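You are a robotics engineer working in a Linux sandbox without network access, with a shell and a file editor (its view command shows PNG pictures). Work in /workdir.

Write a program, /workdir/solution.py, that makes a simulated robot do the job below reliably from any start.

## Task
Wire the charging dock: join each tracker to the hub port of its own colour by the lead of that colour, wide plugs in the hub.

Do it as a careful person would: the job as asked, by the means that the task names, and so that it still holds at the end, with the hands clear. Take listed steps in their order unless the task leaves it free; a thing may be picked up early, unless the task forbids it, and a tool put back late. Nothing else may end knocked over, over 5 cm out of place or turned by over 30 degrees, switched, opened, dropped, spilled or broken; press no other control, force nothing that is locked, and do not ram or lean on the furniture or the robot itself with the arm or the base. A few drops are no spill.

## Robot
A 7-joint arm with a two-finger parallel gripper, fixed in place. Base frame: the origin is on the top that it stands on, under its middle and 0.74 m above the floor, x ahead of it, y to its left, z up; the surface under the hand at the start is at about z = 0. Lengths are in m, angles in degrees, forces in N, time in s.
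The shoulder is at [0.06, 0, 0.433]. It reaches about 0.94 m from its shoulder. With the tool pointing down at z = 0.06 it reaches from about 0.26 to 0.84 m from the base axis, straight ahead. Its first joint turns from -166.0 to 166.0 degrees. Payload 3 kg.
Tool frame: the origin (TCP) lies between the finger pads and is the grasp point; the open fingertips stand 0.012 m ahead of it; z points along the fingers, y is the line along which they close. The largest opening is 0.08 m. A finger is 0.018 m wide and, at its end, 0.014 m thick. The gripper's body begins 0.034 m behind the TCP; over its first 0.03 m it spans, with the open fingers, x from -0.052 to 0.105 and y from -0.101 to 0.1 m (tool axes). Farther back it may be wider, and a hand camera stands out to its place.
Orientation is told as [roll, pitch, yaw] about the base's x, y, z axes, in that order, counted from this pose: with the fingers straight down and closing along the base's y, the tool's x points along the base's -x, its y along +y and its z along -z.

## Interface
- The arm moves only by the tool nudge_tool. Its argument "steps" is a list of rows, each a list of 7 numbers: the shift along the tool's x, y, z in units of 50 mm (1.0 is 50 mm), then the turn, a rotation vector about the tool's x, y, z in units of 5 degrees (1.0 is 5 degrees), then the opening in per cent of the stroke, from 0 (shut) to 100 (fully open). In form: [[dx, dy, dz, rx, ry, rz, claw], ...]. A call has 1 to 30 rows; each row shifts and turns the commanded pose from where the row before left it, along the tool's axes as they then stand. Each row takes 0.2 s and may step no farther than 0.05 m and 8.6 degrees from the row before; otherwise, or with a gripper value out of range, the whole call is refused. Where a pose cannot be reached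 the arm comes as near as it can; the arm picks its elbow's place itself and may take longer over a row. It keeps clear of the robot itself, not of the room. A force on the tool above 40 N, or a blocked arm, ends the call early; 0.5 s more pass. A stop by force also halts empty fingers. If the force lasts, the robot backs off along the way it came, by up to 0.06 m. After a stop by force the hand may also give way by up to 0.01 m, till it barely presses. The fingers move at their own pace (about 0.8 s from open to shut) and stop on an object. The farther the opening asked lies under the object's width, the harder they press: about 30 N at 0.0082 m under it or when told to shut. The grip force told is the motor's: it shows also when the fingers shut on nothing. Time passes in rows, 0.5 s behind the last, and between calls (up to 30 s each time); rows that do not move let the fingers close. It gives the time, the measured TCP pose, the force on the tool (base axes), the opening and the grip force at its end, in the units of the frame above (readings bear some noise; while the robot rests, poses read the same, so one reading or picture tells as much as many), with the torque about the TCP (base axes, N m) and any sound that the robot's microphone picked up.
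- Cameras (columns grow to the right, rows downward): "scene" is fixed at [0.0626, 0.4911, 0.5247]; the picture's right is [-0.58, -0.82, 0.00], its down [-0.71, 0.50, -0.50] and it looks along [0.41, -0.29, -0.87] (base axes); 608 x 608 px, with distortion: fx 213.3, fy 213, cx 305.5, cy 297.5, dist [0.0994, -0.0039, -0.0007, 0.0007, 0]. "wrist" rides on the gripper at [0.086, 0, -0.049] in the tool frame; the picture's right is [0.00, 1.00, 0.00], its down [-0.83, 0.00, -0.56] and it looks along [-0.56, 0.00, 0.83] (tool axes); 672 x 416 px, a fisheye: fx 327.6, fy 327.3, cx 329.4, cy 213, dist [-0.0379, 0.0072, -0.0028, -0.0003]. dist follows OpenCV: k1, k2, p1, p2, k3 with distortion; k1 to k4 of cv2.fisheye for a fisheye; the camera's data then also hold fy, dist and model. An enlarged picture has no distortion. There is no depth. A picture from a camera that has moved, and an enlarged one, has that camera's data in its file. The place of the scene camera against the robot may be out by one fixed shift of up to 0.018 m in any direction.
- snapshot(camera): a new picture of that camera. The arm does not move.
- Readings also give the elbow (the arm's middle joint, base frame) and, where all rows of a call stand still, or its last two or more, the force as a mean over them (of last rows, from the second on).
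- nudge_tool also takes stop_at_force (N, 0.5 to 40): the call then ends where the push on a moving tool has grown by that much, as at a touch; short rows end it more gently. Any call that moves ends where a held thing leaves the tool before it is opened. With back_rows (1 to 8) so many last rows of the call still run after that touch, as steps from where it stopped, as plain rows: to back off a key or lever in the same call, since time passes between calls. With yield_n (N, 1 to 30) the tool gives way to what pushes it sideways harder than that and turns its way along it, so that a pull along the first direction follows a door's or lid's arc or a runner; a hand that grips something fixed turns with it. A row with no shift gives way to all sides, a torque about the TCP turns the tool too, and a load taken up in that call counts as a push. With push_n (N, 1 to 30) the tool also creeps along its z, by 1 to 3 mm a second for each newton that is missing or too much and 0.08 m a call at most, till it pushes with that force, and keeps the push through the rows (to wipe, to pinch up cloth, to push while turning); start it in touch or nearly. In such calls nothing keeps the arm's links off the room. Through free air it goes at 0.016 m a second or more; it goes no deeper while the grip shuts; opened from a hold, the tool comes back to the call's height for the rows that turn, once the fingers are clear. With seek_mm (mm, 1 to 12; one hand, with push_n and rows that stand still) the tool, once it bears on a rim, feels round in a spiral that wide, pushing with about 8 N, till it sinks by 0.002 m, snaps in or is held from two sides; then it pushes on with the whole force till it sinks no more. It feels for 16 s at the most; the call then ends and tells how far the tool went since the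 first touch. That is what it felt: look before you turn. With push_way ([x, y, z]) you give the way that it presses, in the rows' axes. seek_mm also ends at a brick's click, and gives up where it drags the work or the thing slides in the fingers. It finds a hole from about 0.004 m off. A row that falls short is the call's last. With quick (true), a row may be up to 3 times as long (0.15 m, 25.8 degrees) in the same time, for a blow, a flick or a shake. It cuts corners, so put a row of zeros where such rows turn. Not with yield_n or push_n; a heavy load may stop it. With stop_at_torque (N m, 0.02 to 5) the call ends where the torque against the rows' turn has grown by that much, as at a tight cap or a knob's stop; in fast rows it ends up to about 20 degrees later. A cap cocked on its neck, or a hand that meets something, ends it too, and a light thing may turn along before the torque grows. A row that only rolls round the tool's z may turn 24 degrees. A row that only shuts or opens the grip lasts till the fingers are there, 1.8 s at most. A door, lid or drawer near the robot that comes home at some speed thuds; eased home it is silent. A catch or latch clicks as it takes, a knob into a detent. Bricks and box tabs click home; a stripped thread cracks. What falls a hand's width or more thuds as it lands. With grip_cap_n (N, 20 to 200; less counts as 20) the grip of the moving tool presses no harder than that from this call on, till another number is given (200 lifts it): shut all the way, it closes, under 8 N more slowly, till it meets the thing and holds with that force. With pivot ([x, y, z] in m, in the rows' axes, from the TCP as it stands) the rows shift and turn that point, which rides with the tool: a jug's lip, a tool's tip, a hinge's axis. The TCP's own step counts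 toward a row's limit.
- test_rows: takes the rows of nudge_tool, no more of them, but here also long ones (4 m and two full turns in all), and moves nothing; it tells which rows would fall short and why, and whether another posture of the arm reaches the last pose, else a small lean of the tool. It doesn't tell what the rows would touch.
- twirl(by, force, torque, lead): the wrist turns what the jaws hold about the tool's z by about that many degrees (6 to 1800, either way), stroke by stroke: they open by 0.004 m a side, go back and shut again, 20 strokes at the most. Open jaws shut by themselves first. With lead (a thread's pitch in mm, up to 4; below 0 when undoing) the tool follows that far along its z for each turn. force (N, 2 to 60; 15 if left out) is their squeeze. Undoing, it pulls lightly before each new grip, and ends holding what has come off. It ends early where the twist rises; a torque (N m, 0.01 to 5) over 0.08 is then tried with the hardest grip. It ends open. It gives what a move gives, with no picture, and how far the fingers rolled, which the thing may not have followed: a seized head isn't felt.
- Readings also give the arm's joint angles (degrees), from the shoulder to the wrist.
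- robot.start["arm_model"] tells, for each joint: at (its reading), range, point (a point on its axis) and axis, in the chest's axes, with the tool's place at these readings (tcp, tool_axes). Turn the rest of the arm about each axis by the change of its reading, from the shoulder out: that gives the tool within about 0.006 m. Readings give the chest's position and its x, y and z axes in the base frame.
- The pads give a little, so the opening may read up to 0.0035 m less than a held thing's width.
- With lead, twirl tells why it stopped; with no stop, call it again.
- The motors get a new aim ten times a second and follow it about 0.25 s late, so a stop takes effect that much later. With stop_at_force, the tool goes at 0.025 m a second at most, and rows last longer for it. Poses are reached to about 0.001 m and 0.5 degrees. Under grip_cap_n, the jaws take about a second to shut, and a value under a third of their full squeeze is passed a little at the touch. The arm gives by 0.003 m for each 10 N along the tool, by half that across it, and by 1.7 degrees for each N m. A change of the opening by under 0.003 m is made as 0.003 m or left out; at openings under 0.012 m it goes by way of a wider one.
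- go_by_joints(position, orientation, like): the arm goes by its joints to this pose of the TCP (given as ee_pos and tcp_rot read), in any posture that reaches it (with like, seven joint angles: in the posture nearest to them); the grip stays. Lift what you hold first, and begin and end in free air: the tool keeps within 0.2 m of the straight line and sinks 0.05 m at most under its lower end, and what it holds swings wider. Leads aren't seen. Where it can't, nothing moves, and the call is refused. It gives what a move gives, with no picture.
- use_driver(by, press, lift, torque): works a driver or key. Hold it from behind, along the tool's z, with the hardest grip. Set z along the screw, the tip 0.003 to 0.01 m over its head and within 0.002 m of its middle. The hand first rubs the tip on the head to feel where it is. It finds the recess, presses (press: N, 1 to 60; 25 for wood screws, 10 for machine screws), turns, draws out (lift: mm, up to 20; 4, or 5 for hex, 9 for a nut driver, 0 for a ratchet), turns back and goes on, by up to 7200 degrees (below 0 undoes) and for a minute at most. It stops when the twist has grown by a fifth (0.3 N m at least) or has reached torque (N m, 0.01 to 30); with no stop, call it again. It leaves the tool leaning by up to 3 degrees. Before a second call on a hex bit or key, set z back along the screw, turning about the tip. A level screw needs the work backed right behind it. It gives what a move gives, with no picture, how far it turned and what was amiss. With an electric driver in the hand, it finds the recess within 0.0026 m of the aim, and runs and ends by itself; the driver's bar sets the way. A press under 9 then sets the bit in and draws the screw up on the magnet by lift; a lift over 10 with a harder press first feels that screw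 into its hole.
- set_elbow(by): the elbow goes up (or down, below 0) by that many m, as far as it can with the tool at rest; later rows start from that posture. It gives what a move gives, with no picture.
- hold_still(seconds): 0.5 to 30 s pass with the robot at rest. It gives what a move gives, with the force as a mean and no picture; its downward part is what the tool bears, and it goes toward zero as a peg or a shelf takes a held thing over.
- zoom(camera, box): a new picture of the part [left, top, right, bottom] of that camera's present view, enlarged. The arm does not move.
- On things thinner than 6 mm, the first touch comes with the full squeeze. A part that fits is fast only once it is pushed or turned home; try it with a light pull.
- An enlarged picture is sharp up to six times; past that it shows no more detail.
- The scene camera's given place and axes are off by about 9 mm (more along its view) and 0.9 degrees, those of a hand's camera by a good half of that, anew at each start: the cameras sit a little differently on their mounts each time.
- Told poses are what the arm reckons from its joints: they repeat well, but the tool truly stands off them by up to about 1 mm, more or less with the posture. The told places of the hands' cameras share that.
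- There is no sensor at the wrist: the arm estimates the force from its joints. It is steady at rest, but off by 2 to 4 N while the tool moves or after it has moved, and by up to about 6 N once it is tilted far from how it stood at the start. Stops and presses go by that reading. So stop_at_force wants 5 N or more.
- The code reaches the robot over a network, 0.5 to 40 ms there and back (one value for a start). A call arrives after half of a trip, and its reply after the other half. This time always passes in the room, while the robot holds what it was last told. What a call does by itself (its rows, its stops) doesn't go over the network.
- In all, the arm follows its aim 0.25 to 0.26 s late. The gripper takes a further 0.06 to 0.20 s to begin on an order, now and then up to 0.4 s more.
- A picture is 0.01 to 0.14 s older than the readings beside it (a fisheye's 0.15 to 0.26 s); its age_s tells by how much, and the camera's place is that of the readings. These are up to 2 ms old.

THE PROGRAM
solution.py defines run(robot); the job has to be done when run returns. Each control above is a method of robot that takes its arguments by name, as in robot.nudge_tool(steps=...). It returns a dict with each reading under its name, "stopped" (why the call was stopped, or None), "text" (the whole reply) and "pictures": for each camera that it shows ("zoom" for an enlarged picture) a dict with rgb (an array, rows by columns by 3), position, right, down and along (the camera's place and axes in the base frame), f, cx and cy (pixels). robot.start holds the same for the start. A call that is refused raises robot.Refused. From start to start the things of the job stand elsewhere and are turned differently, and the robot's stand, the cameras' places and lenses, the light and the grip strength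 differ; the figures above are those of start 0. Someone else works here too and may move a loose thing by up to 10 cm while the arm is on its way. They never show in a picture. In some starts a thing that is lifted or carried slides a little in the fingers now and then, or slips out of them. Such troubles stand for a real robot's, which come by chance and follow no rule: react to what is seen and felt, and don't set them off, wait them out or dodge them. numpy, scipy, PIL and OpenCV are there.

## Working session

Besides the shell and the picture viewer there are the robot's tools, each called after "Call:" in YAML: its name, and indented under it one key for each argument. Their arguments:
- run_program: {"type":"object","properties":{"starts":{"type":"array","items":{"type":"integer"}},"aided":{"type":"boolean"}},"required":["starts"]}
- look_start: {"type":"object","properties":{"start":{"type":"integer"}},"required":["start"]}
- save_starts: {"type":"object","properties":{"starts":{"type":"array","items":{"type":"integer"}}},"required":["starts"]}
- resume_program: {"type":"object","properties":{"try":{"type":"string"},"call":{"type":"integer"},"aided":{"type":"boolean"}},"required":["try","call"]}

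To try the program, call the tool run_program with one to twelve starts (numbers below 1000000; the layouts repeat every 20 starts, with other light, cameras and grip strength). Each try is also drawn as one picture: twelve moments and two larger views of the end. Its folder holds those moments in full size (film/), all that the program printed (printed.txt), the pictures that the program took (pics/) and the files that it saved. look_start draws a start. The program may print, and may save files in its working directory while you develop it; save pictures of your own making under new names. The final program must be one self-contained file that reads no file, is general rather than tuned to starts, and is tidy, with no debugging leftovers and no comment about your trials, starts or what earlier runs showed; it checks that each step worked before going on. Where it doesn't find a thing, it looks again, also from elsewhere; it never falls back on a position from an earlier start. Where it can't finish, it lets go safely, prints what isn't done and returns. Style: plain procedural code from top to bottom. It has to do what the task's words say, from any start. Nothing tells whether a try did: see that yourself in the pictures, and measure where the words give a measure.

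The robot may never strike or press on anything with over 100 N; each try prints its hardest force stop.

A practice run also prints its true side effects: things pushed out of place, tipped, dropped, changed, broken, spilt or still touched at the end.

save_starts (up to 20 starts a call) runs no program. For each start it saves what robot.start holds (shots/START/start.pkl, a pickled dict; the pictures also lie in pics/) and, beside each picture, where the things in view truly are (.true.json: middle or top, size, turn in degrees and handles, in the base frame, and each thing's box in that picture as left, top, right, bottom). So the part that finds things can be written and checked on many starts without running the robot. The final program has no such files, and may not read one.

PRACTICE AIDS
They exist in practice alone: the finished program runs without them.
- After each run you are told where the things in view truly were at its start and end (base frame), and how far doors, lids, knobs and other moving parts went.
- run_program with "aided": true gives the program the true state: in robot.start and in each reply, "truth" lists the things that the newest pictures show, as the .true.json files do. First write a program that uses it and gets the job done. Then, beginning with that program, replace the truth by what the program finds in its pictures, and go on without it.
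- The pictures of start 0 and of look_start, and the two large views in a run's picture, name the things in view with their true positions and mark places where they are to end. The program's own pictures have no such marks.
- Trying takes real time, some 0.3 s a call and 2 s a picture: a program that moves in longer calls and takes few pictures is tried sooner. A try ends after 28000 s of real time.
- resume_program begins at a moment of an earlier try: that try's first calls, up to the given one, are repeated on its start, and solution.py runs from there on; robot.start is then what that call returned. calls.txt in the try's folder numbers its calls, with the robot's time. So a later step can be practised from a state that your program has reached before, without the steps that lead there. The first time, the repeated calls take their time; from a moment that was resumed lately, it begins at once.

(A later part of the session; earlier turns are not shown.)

```bash
cd /workdir && sed -n 1230,1830p solution.py
```

```text
        grip = dict(option, tip=above(option["tip"], height), roll=side * roll,
                    axes=tool_axes(heading(option["yaw"]), option["tilt"], side * roll))
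        if all(hand_clear(arm, bench, grip["tip"] + share * grip["run-in"], grip["axes"], grip["opening"]) for share in (0, 1)):
            beyond = max(beyond_the_dock(grip["tip"] + share * grip["run-in"], grip["axes"]) for share in (0, 1))
            grip["price"] += 0.03 * roll + 100 * beyond + 60 * max(grip["tip"][1] - 0.235, 0)
            if grip["hold"] in ("any", "cord"):
                return grip
            held = BODY[plug["kind"]][0] if grip["hold"] == "body" else 0.005
            seat = seated_tip(bench, plug, grip)
            grip["price"] += 0.3 * (not hand_clear(arm, bench, seat, tool_axes(WAY, grip["tilt"] - 5), held))
            return grip if hand_clear(arm, bench, seat, carry_axes(grip), held) else None
    return None


def slack(bench, colour, place, used):
    """How much cord is to spare between a seated plug of that colour, if any, and a place that much cord from the other plug."""
    return min((CORD_LENGTH - 0.07 - used - np.hypot(place[0] - x, place[1] - 0.067) for x in seats(bench, colour)), default=1.0)


def crowding(bench, colour, places):
    """How much the other leads and plugs would be in the way of a plug of that colour at each of these places."""
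    crowd = cv2.blur(np.max([layer * (0.4 if name == colour else 1) for name, layer in bench["map"].items()], 0), (46, 56))
    others = [name for name in COLOURS if name != colour]
    strung = [name for name in others if len(seats(bench, name)) == 2 or name in (bench["waiting"] or ())]
    return [30 * sample(crowd, (np.array([[x, y + 0.005]]) - MAP_CORNER) / MAP_CELL)[0]
            + sum(covering(bench, name, (x, y)) for name in strung) + sum(4 * in_bight(bench, name, (x, y)) for name in others)
            + sum(3 * np.exp(-(np.linalg.norm(other["pose"][:2] - (x, y)) / 0.035) ** 2) for other in bench["plugs"])
            for x, y in places]


def drags(bench, plug, grip):
    """Shifts of a gripped cord that drag its plug over the bench, first those that leave it clearest of the other leads."""
    middle, start = lying(plug["pose"][:3]), lying(grip["tip"])
    shifts = [length * spin(turn * UP) @ unit(start - middle) for length in (0.03, 0.05, 0.07) for turn in np.arange(-3, 4) * 0.4]
    ends = [start + shift for shift in shifts if 0.05 < (start + shift)[1] < 0.235]
    places = [(end - np.linalg.norm(start - middle) * unit(end - middle))[:2] for end in ends]
    return [ends[index] - start for index in np.argsort(crowding(bench, plug["colour"], places))]


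def haul(bench, plug, grip):
    """The shifts of a gripped cord that lift its plug back over the bench's edge and lay it down, as a short drag would slide back."""
    x = np.clip((seats(bench, plug["colour"]) + [grip["tip"][0]])[0], -0.2, 0.2)
    places = (above(grip["tip"], 0.04), (x, 0.14, 0.17), (x - 0.12 * np.sign(x), 0.14, 0.03))
    return [place - grip["tip"] for place in places]


def way_out(arm, bench, plug, grip, clutter):
    """The shifts that draw a gripped plug out from under the dock's face and whatever lies or hangs over it ahead of the fingers.

    The fingers rise before the long part, so as to pass over the cords behind them."""
    middle, way = plug["pose"][:3], heading(plug["pose"][3])
    if grip["cord"] > STIFF_CORD and middle[1] > BENCH_EDGE:
        return haul(bench, plug, grip)
    along, across = ((clutter - middle[:2]) @ plug_frames(plug["pose"])[:2, :2].T).T
    over = along[(np.abs(across) < 0.011) & (along > (grip["tip"] - middle) @ way) & (along < 0.025)]
    under = max(0.005 - middle[1] - TIP[plug["kind"]] * way[1], 0.0)
    first = [0.001 * UP - under * WAY] if under else []
    if grip["hold"] == "cord":
        lift, back = (0.02 if grip["cord"] > STIFF_CORD else 0.04) * UP, 0.06 * unit(lying(grip["tip"]) - middle)
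    elif len(over) > 2:
        lift, back = 0.012 * UP - under * WAY, -way * min(0.03 - over.min(), 0.06)
    else:
        return first
    least = min(slack(bench, plug["colour"], grip["tip"], grip["cord"]), 0)
    for shift in drags(bench, plug, grip) if grip["cord"] > STIFF_CORD else (back, 0.7 * back - 0.015 * WAY, 0.5 * back, -0.025 * WAY):
        if slack(bench, plug["colour"], grip["tip"] + shift, grip["cord"]) > least \
                and all(has_room(arm, bench, grip["tip"] + lift + share * shift, grip["axes"], 0.016) for share in (0.5, 1)):
            return first + [lift, lift + shift]
    return first


def follow_arch(arm, bench, plug, grip, view):
    """A cord may arch over other leads. A second picture, from aside, tells how high it passes, and the grip is moved there."""
    aside = unit(np.cross(UP, grip["stretch"][-1] - grip["stretch"][0]))
    x, y, _ = grip["tip"] + 0.045 * aside * np.sign((grip["tip"] - view["centre"]) @ aside)
    other, evidence = look_down(arm, bench, x, np.clip(y, 0.06, 0.19), 0.21, 330)
    soft = cv2.GaussianBlur(evidence["cords"][plug["colour"]], (0, 0), 0.0008 * other["focal"] / other["centre"][2])
    stretches = np.array([on_level(view, project(view, grip["stretch"]), z) for z in np.arange(0.002, 0.05, 0.002)])
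    scores = sample(soft, project(other, stretches)).mean(1)
    best = np.argmax(scores - 4 * stretches[:, 0, 2])
    if scores[best] > 0.4:
        grip["tip"] = above(stretches[best, 2], max(grip["tip"][2], stretches[best, 2, 2] - 0.011))


def likeness(grip, old):
    """What it adds to the price of a grip that the old one did no good."""
    if grip["hold"] != old["hold"]:
        return 0
    telling = "roll" if grip["hold"] == "rolling" else "tilt"
    return 1 + (grip[telling] == old[telling])


def plan_grip(arm, bench, plug, view, evidence):
    """The cheapest grip that the hand has room for and the arm can reach. Holds that missed cost more, and chance brings in others."""
    port, far_end = port_of(plug), np.zeros((0, 3))
    if mate_of(port) in bench["seated"]:
        places, _, seen = follow_cord(view, evidence, plug["colour"], home_pose(bench, mate_of(port)), hanging, 0.09)
        far_end = places[seen]
    cord = follow_cord(view, evidence, plug["colour"], plug["pose"], lying, 0.17, far_end)
    low, weights, in_air = clutter_round(view, evidence, bench, plug, far_end, cord[0])
    grips = [grip for grip in (fitted_in(arm, bench, plug, option) for option in grip_options(plug, *cord)) if grip]
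    for grip, chance in zip(grips, np.random.default_rng(bench["tries"][port]).random(len(grips))):
        grip["price"] += 0.3 * max(bench["tries"][port] - 2, 0) * chance
        grip["price"] += sum(likeness(grip, old) for old in bench["missed"][port] if old)
    refused = []
    for grip in by_price(grips, low, weights, in_air) if grips else ():
        if grip["price"] > 12 + bench["tries"][port] or any(angle_between(grip["axes"], axes) < 4 for axes in refused):
            continue
        pos = tcp_of(grip["tip"], grip["axes"])
        poses = [(above(pos), grip["axes"]), (pos, grip["axes"]), (above(pos), grip["axes"])]
        if grip["hold"] not in ("any", "cord"):
            home = tcp_of(seated_tip(bench, plug, grip), carry_axes(grip))
            poses += [(above(home - 0.04 * WAY), carry_axes(grip)), (home, carry_axes(grip))]
        if in_reach(arm, *poses):
            grip["way out"] = way_out(arm, bench, plug, grip, np.vstack([low, in_air]))
            return grip
        refused.append(grip["axes"])
    return None


# ---------------------------------------------------------------- handling plugs

def lift_off(arm, place):
    """Lift the open fingers from a place, first backing off by their lean. Past the ports they open wide, so that nothing stays hooked."""
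    out = place + 0.014 * (UP - max(arm["aim_axes"][:, 2] @ WAY, 0) * WAY)
    fly(arm, leg(place), leg(out, step=0.007), leg(above(out, max(out[2], 0.065)), step=0.025),
        leg(above(out), opening=max(arm["opening"], 0.026), step=0.013))


def let_go(arm, least=0.012):
    """Open just enough, draw back from the plug's shoulder, and lift the fingers."""
    move(arm, leg(opening=max(arm["width"] + 0.004, least)))
    lift_off(arm, arm["aim"] - 0.002 * unit(arm["aim_axes"][:, 0] * (1, 1, 0)))


def come_down(arm, tip, axes, opening=None):
    """Lower the fingertips to a place, feeling the way over the last part. Gives the height by which they fell short."""
    place = tcp_of(tip, axes)
    hover = above(place, CARRY_Z if beyond_the_dock(tip, axes) else max(0.057, place[2] + 0.025))
    if not fly(arm, *rise(arm), leg(above(place), axes, opening, step=0.035), leg(hover, step=0.02)):
        return np.inf
    move(arm, leg(place, step=0.005), stop_at_force=7)
    miss = arm["pos"] - place
    return miss[2] if np.linalg.norm(miss[:2]) < 0.003 else np.inf


def holds_as_meant(arm, bench, plug, hold):
    """Whether the fingers' width is that of the part that they were to close on, with nothing caught beside it."""
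    widths = [BODY[kind][0] for kind in missing(bench, plug["colour"])]
    spans = {"body": [(width - 0.0018, width + 0.0004) for width in widths], "collar": [(0.0035, 0.0062)],
             "any": [(0.0004, width + 0.0004) for width in widths], "cord": [(0.0004, 0.003)]}
    return any(least < arm["width"] < most for least, most in spans.get(hold, ()))


def roll_flat(arm, grip):
    """Roll a plug off its edge and into the gap between the fingers, where its cord can't twist it back.

    The higher finger's edge stands on the plug and draws it aside and down, till the lower finger is on the bench.
    The hand then eases off, so that the fingers don't shut under load. False where they didn't get down beside the plug."""
    level, heel = tool_axes(heading(grip["yaw"]), grip["tilt"]), 0.009 * np.sin(np.radians(grip["tilt"]))
    top = arm["aim"] + FINGERTIP * arm["aim_axes"][:, 2] - 0.002 * UP
    low = above(top + grip["draw"], heel + (grip["opening"] / 2 + FINGER_THICKNESS) * np.sin(np.radians(abs(grip["roll"]))) - 0.0023)
    move(arm, *[leg(tcp_of(tip, grip["axes"]), grip["axes"], step=0.002) for tip in (top, top + grip["draw"] / 2, low)],
         leg(tcp_of(above(low, heel - 0.0008), level), level, rows=4), stop_at_force=22)
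    move(arm, leg(arm["pos"], arm["axes"]))
    return (arm["pos"] + FINGERTIP * arm["axes"][:, 2])[2] < heel + 0.006


def pat_flat(arm):
    """Press the plug between the open fingers onto the bench.

    A bend in its cord may hold it up askew, so that it jams in a grip, or with its collar above the pads."""
    low = arm["aim"]
    move(arm, leg(low + 0.035 * UP, step=0.009), leg(opening=0.001))
    move(arm, leg(low + 0.003 * UP, step=0.003), stop_at_force=14)


def catch_higher(arm, grip):
    """A bend in its cord may hold a plug's collar up above the pads. Close higher up, and bear it down till the plug lies flat."""
    low = arm["aim"]
    move(arm, leg(opening=grip["opening"]), leg(low + 0.014 * UP, step=0.007), leg(), leg(opening=0))
    move(arm, leg(low, step=0.003), stop_at_force=10)


def take(arm, bench, plug, grip):
    """Close the fingers on a plug and draw it clear. False, with the hand up again, where they hold nothing or too much.

    Fingers that failed go back to where they landed before they rise, since a cord that they drew taut would cling to them."""
    left = come_down(arm, grip["tip"] + grip["run-in"], grip["axes"], grip["opening"])
    landing, sweeps = arm["aim"], np.linalg.norm(grip["run-in"]) > 0.005
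    if grip["hold"] == "rolling":
        landed = left < 0.016 and roll_flat(arm, grip)
    else:
        landed = left < (0.002 if sweeps else 0.0045) * (1 if bench["tries"][port_of(plug)] < 4 else 3)
    if landed:
        if grip["run-in"].any():
            move(arm, leg(tcp_of(grip["tip"], grip["axes"]) + UP * max(left, 0), grip["axes"], step=0.005), stop_at_force=10)
        move(arm, leg(opening=0))
        on_the_bench = plug["pose"][2] < 2 * LYING_Z
        if grip["hold"] == "collar" and arm["width"] < 0.0004 and on_the_bench:
            catch_higher(arm, grip)
        grip["tip"] = arm["pos"] + FINGERTIP * arm["axes"][:, 2]
        if grip["hold"] in ("body", "any") and abs(arm["width"] - 0.0084) < 0.0006:
            plug["on edge"], grip["hold"] = True, "any"
            bench["on edge"].add(port_of(plug))
        if grip["hold"] == "rolling" and holds_as_meant(arm, bench, plug, "body"):
            grip["hold"] = "body"
        if holds_as_meant(arm, bench, plug, grip["hold"]):
            if move(arm, *[leg(arm["aim"] + shift, step=0.005) for shift in grip["way out"]], stop_at_force=10):
                return True
        jammed = grip["hold"] == "body" and 0 < arm["width"] - BODY[plug["kind"]][0] < 0.004
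        reared = grip["hold"] == "collar" and arm["width"] < 0.0035 and on_the_bench
        move(arm, leg(opening=max(grip["opening"], arm["width"] + 0.004)))
        if jammed or reared:
            pat_flat(arm)
        elif "draw" not in grip:
            move(arm, leg(above(landing, arm["aim"][2]), step=0.008))
    lift_off(arm, arm["aim"])
    return False


def free_spots(bench, plug, grip):
    """Poses (x, y, yaw) for laying a plug down, the best first: clear of other leads, and where its own cord lets it lie.

    The plug stays on its side of its mate, as each crossing of the two twists the cord. Places where it lay to no avail cost more."""
    colour, side = plug["colour"], bench["curl"] * (1 if plug["kind"] == "wide" else -1)
    ends = seats(bench, colour) + [other["pose"][0] for other in bench["plugs"] if other["colour"] == colour]
    end = ends[0] if ends else plug["pose"][0] - 0.06 * side
    if side * (plug["pose"][0] - end) < -0.03:
        side = -side
    if bench["waiting"] == mate_of(port_of(plug)):
        end = bench["ports"][bench["waiting"]]
    used = max(grip["cord"], 0.03)
    tries, laid = bench["tries"][port_of(plug)], bench["laid"][port_of(plug)]
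    chance = np.random.default_rng(tries)
    places = [(x, y) for x in np.arange(-0.26, 0.255, 0.015) for y in (0.06, 0.08, 0.10, 0.12, 0.145, 0.17)
              if -0.13 < side * (x - end) < 0.22]
    spots = []
    for (x, y), price in zip(places, crowding(bench, colour, places)):
        gap = side * (x - end)
        price += 6 * np.linalg.norm(plug["pose"][:2] - (x, y)) + 3 * abs(x - bench["ports"][port_of(plug)])
        price += 3 * np.exp(-(gap / 0.04) ** 2) + np.interp(gap, (-0.13, 0.05), (5, 0)) + 0.6 * (tries > 1) * chance.random()
        price += sum(1.5 * np.exp(-(np.linalg.norm(place - (x, y)) / 0.035) ** 2) + 0.4 * (y < 0.11) for place in laid)
        if y < 0.1 and (plug["on edge"] or bench["waiting"] and abs(x) < 3 * HUB_PITCH):
            price += 3
        splay = np.arctan2(x - end - 0.06 * side, 0.13)
        for turn in np.arange(-3, 4) * 0.3:
            behind = np.array([x, y, 0]) + (COLLAR_END - used) * heading(WAY_YAW + turn)
            spare = slack(bench, colour, behind, used)
            bend = np.arccos(heading(WAY_YAW + turn) @ unit(behind - (end, 0.067, 0)))
< truncated lines 251-308 >
...0, (330, 278)))
    by_collar = arm["width"] < 0.009
    play = np.diag([0.001, 0.002, 0.004, 0.05, 0.15, 0.4] if by_collar else [0.001, 0.004, 0.0025, 0.03, 0.1, 0.001])
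    play[3, 0], play[4, 2] = -COLLAR_HOLD * by_collar * play[3, 3], -COLLAR_HOLD * by_collar * play[4, 4]
    fits = []
    for kind in missing(bench, plug["colour"]):
        if by_collar or abs(arm["width"] - BODY[kind][0]) < 0.002:
            score, level = fit_held(view, stacks, kind, expected, play[[0, 1, 3, 5]] * [[1], [1.5], [1], [0.3]], 3)
            free_score, free = fit_held(view, stacks, kind, expected, play, 8)
            tips_apart = abs(free[2] - level[2] + (free[4] - level[4]) * TIP[kind])
            plainly = 0 if doubted else 0.04 if by_collar else min(0.04 + 20 * tips_apart, 0.13)
            fits.append((max(score, free_score), kind, free if free_score > score + plainly else level))
    score, kind, pose = max(fits, key=lambda fit: fit[0], default=(0, None, None))
    return (kind, pose) if score > 0.42 and abs(pose[4]) < 0.5 else None


def line_up(arm, bench, port, pose):
    """With the held plug home in the port: the tool's place and axes, and the plug's pose. None where the hand has no room.

    The plug is set square and its nose a little high, as it dips under the push, or as nearly so as there is room for."""
    pitches, rolls = (0.04, 0, *np.clip(pose[4], (-0.05, -0.1), (0.07, 0.1))), (0, *np.clip(pose[5], (-0.1, -0.2), (0.1, 0.2)))
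    for pitch, roll in sorted(itertools.product(pitches, rolls), key=lambda lean: 2 * abs(lean[0] - 0.04) + abs(lean[1])):
        seated = np.r_[home_pose(bench, port) - (0, 0, pitch * SEATED_Y, 0), pitch, roll]
        turn = plug_frames(seated).T @ plug_frames(pose)
        home, axes = seated[:3] - turn @ (pose[:3] - arm["pos"]), turn @ arm["axes"]
        if abs(axes[2, 1]) < 0.35 and hand_clear(arm, bench, home + FINGERTIP * axes[:, 2], axes, arm["width"]):
            return home, axes, seated
    return None


def collar_grip(arm, bench, pose):
    """The grip on the collar of a plug that sits in its port at this pose, with the fingers as upright as there is room for."""
    way = heading(pose[3])
    tip = pose[:3] + COLLAR_HOLD * way - 0.008 * UP
    tilt = next((tilt for tilt in (5, 11, 17) if hand_clear(arm, bench, tip + 0.008 * WAY, tool_axes(WAY, tilt - 3), 0.005)), 23)
    return {"hold": "collar", "place": COLLAR_HOLD, "tilt": tilt, "roll": 0, "yaw": pose[3], "axes": tool_axes(way, tilt),
            "opening": 0.015, "tip": tip, "run-in": -0.002 * way, "cord": 0.0, "way out": []}


def press(arm, travel=0.017):
    """Press the held plug into its port, hard, and ease off again.

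    The hand is led a little down and nose up, against the way in which the arm gives."""
    onward = leg(arm["aim"] + travel * (WAY - 0.12 * UP), spin(3 * travel * NOSE_UP) @ arm["aim_axes"], step=0.003)
    still_pushing = move(arm, onward, stop_at_force=34)
    if still_pushing:
        move(arm, leg(arm["pos"], arm["axes"]))


def push_home(arm, bench, plug, hold, home, unsure):
    """From just before the port, press the plug in; home is where the TCP would then be. Where it doesn't snap, press on its shoulder.

    Where its line is unsure it feels for the port first. One that doesn't sink then may yet sit in a stiff port's mouth.
    Tells whether the plug went in."""
    farthest, axes = TIP[plug["kind"]] - SEATED_Y - 0.002, arm["aim_axes"]
    arm["snapped"] = False
    if unsure:
        move(arm, leg(rows=3), push_n=25, seek_mm=3.5, push_way=(axes.T @ WAY).tolist())
        arm["aim"], arm["aim_axes"] = arm["pos"], arm["axes"]
        short = arm["pos"][1] - home[1]
        astray = abs(arm["pos"][0] - home[0]) > 0.0045 or not holds_as_meant(arm, bench, plug, hold)
        if short < -0.005 or astray and not arm["snapped"]:
            return False
        if arm["snapped"]:
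            return True
        if short > farthest - 0.0005:
            move(arm, leg(home - short * WAY, axes, step=0.001))
    press(arm, arm["aim"][1] - home[1] + (0.006 if hold == "body" else 0.012))
    if arm["snapped"]:
        return True
    short = arm["pos"][1] - home[1] + 0.0005
    if not -0.005 < short < farthest:
        return False
    if hold == "body":
        grip = collar_grip(arm, bench, home_pose(bench, port_of(plug)) + (0, farthest, 0, 0))
        move(arm, leg(opening=arm["width"] + 0.004))
        move(arm, leg(tcp_of(grip["tip"], grip["axes"]), grip["axes"], step=0.007), leg(rows=2), leg(opening=0))
    if holds_as_meant(arm, bench, plug, "collar"):
        press(arm)
    return True


def plug_in(arm, bench, plug, grip):
    """Carry the held plug to its port, push it home, let go and look. False, still holding it, where it didn't go in.

    A plug that is held by its collar feels for the port only as a last resort, since that tips it in the fingers."""
    axes = carry_axes(grip)
    home, seated = tcp_of(seated_tip(bench, plug, grip), axes), np.r_[home_pose(bench, port_of(plug)), 0, 0]
    if not carry(arm, bench, above(home - 0.04 * WAY), axes):
        return False
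    for attempt in range(3):
        expected = seated + np.r_[arm["pos"] - home, 0, 0, 0]
        seen = holds_as_meant(arm, bench, plug, grip["hold"]) and see_in_hand(arm, bench, plug, expected, attempt == 1)
        if not seen:
            return False
        plug["kind"], pose = seen
        lined_up = line_up(arm, bench, port_of(plug), pose)
        if not lined_up:
            if abs(pose[5]) > 0.3:
                plug["on edge"] = True
                bench["on edge"].add(port_of(plug))
            return False
        home, axes, seated = lined_up
        before = home - WAY * (TIP[plug["kind"]] - SEATED_Y + 0.0025)
        unsure = attempt > 1 if grip["hold"] == "collar" else attempt > 0 or abs(pose[4]) > 0.03
        if fly(arm, leg(before - 0.006 * WAY + 0.02 * UP, axes, step=0.02), leg(before - 0.004 * WAY, step=0.008), leg(before)) \
                and push_home(arm, bench, plug, grip["hold"], home, unsure):
            let_go(arm)
            bench["limits"][port_of(plug)], bench["missed"][port_of(plug)] = 0.0, []
            confirm_seat(arm, bench, port_of(plug))
            return True
        fly(arm, leg(before - 0.004 * WAY, axes, step=0.006), leg(above(home - 0.04 * WAY), step=0.02), leg())
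    return False


def deliver(arm, bench, plug, grip):
    """Bring the held plug into its port if it is held for that, else to a better place on the bench."""
    bench["plugs"] = [other for other in bench["plugs"] if port_of(other) != port_of(plug)]
    if grip["cord"] > STIFF_CORD:
        lay_off(arm, bench, plug, 0.012)
        return
    if grip["hold"] in ("body", "collar") and not bench["waiting"]:
        if plug_in(arm, bench, plug, grip):
            return
        bench["missed"][port_of(plug)].append(grip)
    if arm["width"] > 0.0004:
        put_down(arm, bench, plug, grip)
    else:
        let_go(arm)


def seated_plug(port, pose):
    return {"colour": port[0], "kind": port[1], "pose": pose, "score": 1.0, "on edge": False, "wideness": 0.0}


def unplug(arm, bench, port):
    """Draw a tracker's plug out by its body and lay it on the bench, so that the twist can go out of its cord. Its mate goes next."""
    pose = look_at_seat(arm, bench, port)
    if port not in bench["seated"]:
        return
    grip = dict(collar_grip(arm, bench, pose), hold="body", place=-0.005, tilt=14, axes=tool_axes(WAY, 14), opening=0.019,
                tip=pose[:3] - 0.005 * WAY - 0.003 * UP)
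    bench["seated"].remove(port)
    bench["proud"].discard(port)
    if take(arm, bench, seated_plug(port, pose), grip):
        if move(arm, leg(arm["aim"] - 0.014 * WAY, step=0.001), leg(arm["aim"] - 0.025 * WAY, step=0.006)):
            bench["waiting"] = mate_of(port)
            put_down(arm, bench, seated_plug(port, pose), grip)
            bench["waiting"], bench["moved"] = None, mate_of(port)
            bench["patience"][mate_of(port)] = bench["tries"][mate_of(port)] + 7
            return
        let_go(arm)
    bench["seated"].add(port)
    look_at_seat(arm, bench, port)


def handle(arm, bench, port, plug):
    """One try at a loose plug. One that doesn't show, or shows badly, may be in its port after all; else it is sought along its cord.

    A wide plug that its cord keeps on edge, or that can't be got in for another reason, has its other end freed."""
    bench["tries"][port] += 1
    bench["moved"] = None
    at_port = plug is None or (plug["score"] < 0.7 and np.linalg.norm((plug["pose"] - home_pose(bench, port))[:2]) < 0.025)
    if at_port and bench["tries"][port] > 1:
        look_at_seat(arm, bench, port)
        if port in bench["seated"]:
            return
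    missed = bench["missed"][port]
    doubtful = plug is None or (len(missed) % 2 and (plug["score"] < 0.6 or missed[-2:] == [None, None]))
    seen = guess_plug(arm, bench, port) if doubtful else inspect(arm, bench, plug)
    if not seen:
        missed.append(None)
        return
    plug, view, evidence = seen
    twisted = plug["on edge"] or port in bench["on edge"]
    plug["on edge"] |= twisted and 0 < plug["score"] < 0.86
    bench["on edge"].discard(port)
    if port[1] == "wide" and mate_of(port) in bench["seated"] and bench["tries"][port] % (3 if twisted else 12) == 0:
        unplug(arm, bench, mate_of(port))
        return
    grip = plan_grip(arm, bench, plug, view, evidence)
    if grip and grip["hold"] == "cord":
        follow_arch(arm, bench, plug, grip, view)
    if grip and take(arm, bench, plug, grip):
        missed.clear()
        deliver(arm, bench, plug, grip)
    else:
        missed.append(grip)
        bench["moved"] = port if grip and grip["hold"] == "rolling" else None


def make_room(arm, bench, plug, other):
    """Lay another plug aside, so that this one can go next."""
    bench["waiting"] = port_of(plug)
    handle(arm, bench, port_of(other), other)
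    bench["waiting"], bench["moved"] = None, port_of(plug)


def reseat(arm, bench, port):
    """One try at a plug that isn't known to be home: press it in, or on every other try draw it out and plug it in anew.

    Where the fingers miss it, it may droop from its port or stand up from it. Unless it is then held straight by its collar,
    it is laid on the bench."""
    pose = look_at_seat(arm, bench, port)
    bench["reseated"][port] += 1
    if port not in bench["proud"]:
        return
    bench["seated"].remove(port)
    stands_out = pose[1] > bench["limits"][port]
    out, up = ((0, 0), (0, -0.008), (0.004, 0.003), (0, -0.016))[len(bench["missed"][port]) % 4]
    plug = seated_plug(port, pose + (0, out, up, 0))
    grip = dict(collar_grip(arm, bench, plug["pose"]), hold="any" if stands_out else "collar")
    arm["snapped"] = False
    if take(arm, bench, plug, grip):
        bench["missed"][port], width = [], arm["width"]
        if up >= 0 and holds_as_meant(arm, bench, plug, "collar"):
            grip["hold"] = "collar"
        straight = above(np.array([bench["ports"][port], arm["aim"][1]]), arm["aim"][2])
        move(arm, leg(straight, tool_axes(WAY, grip["tilt"]), step=0.003))
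        if not stands_out or (grip["hold"] == "collar" and bench["reseated"][port] % 2):
            press(arm)
        elif fly(arm, leg(arm["aim"] - 0.02 * WAY, step=0.005)) and arm["width"] > width - 0.0012:
            bench["proud"].remove(port)
            deliver(arm, bench, plug, grip)
            return
        let_go(arm)
    else:
        bench["missed"][port].append(grip)
    confirm_seat(arm, bench, port)


def find_ports(arm):
    """The ports' places, measured anew where the first pictures of the dock don't agree."""
    for afresh in (False, True, True):
        hub = search_hub(arm, afresh)
        ports = hub and measure_dock(arm, hub)
        if ports:
            return ports
    return None


def first_look(arm, ports):
    """What is known of the bench after one look over it. Curl tells on which side of the narrow plugs the wide ones lie."""
    bench = {"ports": ports, "seated": set(), "proud": set(), "on edge": set(), "plugs": [], "moved": None, "waiting": None,
             "limits": dict.fromkeys(ports, 0.0), "tries": dict.fromkeys(ports, 0), "reseated": dict.fromkeys(ports, 0),
             "patience": dict.fromkeys(ports, 9),
             "missed": {port: [] for port in ports}, "laid": {port: [] for port in ports},
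             "map": {colour: np.zeros(MAP_SHAPE, np.float32) for colour in COLOURS}}
    survey(arm, bench)
    places = {port_of(plug): plug["pose"][0] for plug in bench["plugs"]}
    gaps = [x - places.get(mate_of(port), x) for port, x in places.items() if port[1] == "wide"]
    overlaps = {(upper, plug["colour"]) for plug in bench["plugs"] for upper in HUES
                if upper != plug["colour"] and overlap(bench, plug, upper) > 0}
    middles = {colour: np.mean([x for port, x in places.items() if port[0] == colour] or [np.inf]) for colour in COLOURS}
    return dict(bench, curl=1 if sum(gaps) >= 0 else -1, overlaps=overlaps, middles=middles)


def run(robot):
    arm = {"robot": robot, "mount": np.zeros(6), "opening": 0.08, "origin": np.zeros(3), "frame": np.eye(3),
           "popped": False, "snapped": False}
    note(arm, robot.start)
    ports = find_ports(arm)
    if ports is None:
        print("Not done: the dock's ports were not found, so no lead is plugged in.")
        return
    arm["opening"] = 0.022
    bench = first_look(arm, ports)
    surveys, checked = 0, False
    for _ in range(MOST_STEPS):
        proud = [port for port in sorted(bench["proud"]) if bench["reseated"][port] < MOST_RESEATS]
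        lost = [port for port in lost_ports(bench) if bench["tries"][port] < MOST_TRIES]
        plug = next_plug(bench)
        if arm["popped"] or not (plug or proud or checked):
            check_seats(arm, bench)
            checked = True
        elif lost and surveys < (1 if plug else 2):
            survey(arm, bench, closely=surveys > 0)
            surveys += 1
        elif proud or plug or lost:
            before = len(bench["seated"]), lost_ports(bench)
            if proud:
                reseat(arm, bench, proud[0])
            elif plug and in_the_way(bench, plug):
                make_room(arm, bench, plug, in_the_way(bench, plug))
            else:
                handle(arm, bench, port_of(plug) if plug else min(lost, key=bench["tries"].get), plug)
            checked = False
            if (len(bench["seated"]), lost_ports(bench)) != before or not bench["plugs"]:
                surveys = 0
        else:
            break
    fly(arm, *rise(arm), leg(np.array([0.0, 0.15, 0.18]), tool_axes(WAY, 30)))
    left = [f"{kind} {colour}" for colour, kind in ports if (colour, kind) not in bench["seated"] - bench["proud"]]
    print("Not done: these plugs are not in their ports: " + ", ".join(left) if left else "All five leads are plugged in.")
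```

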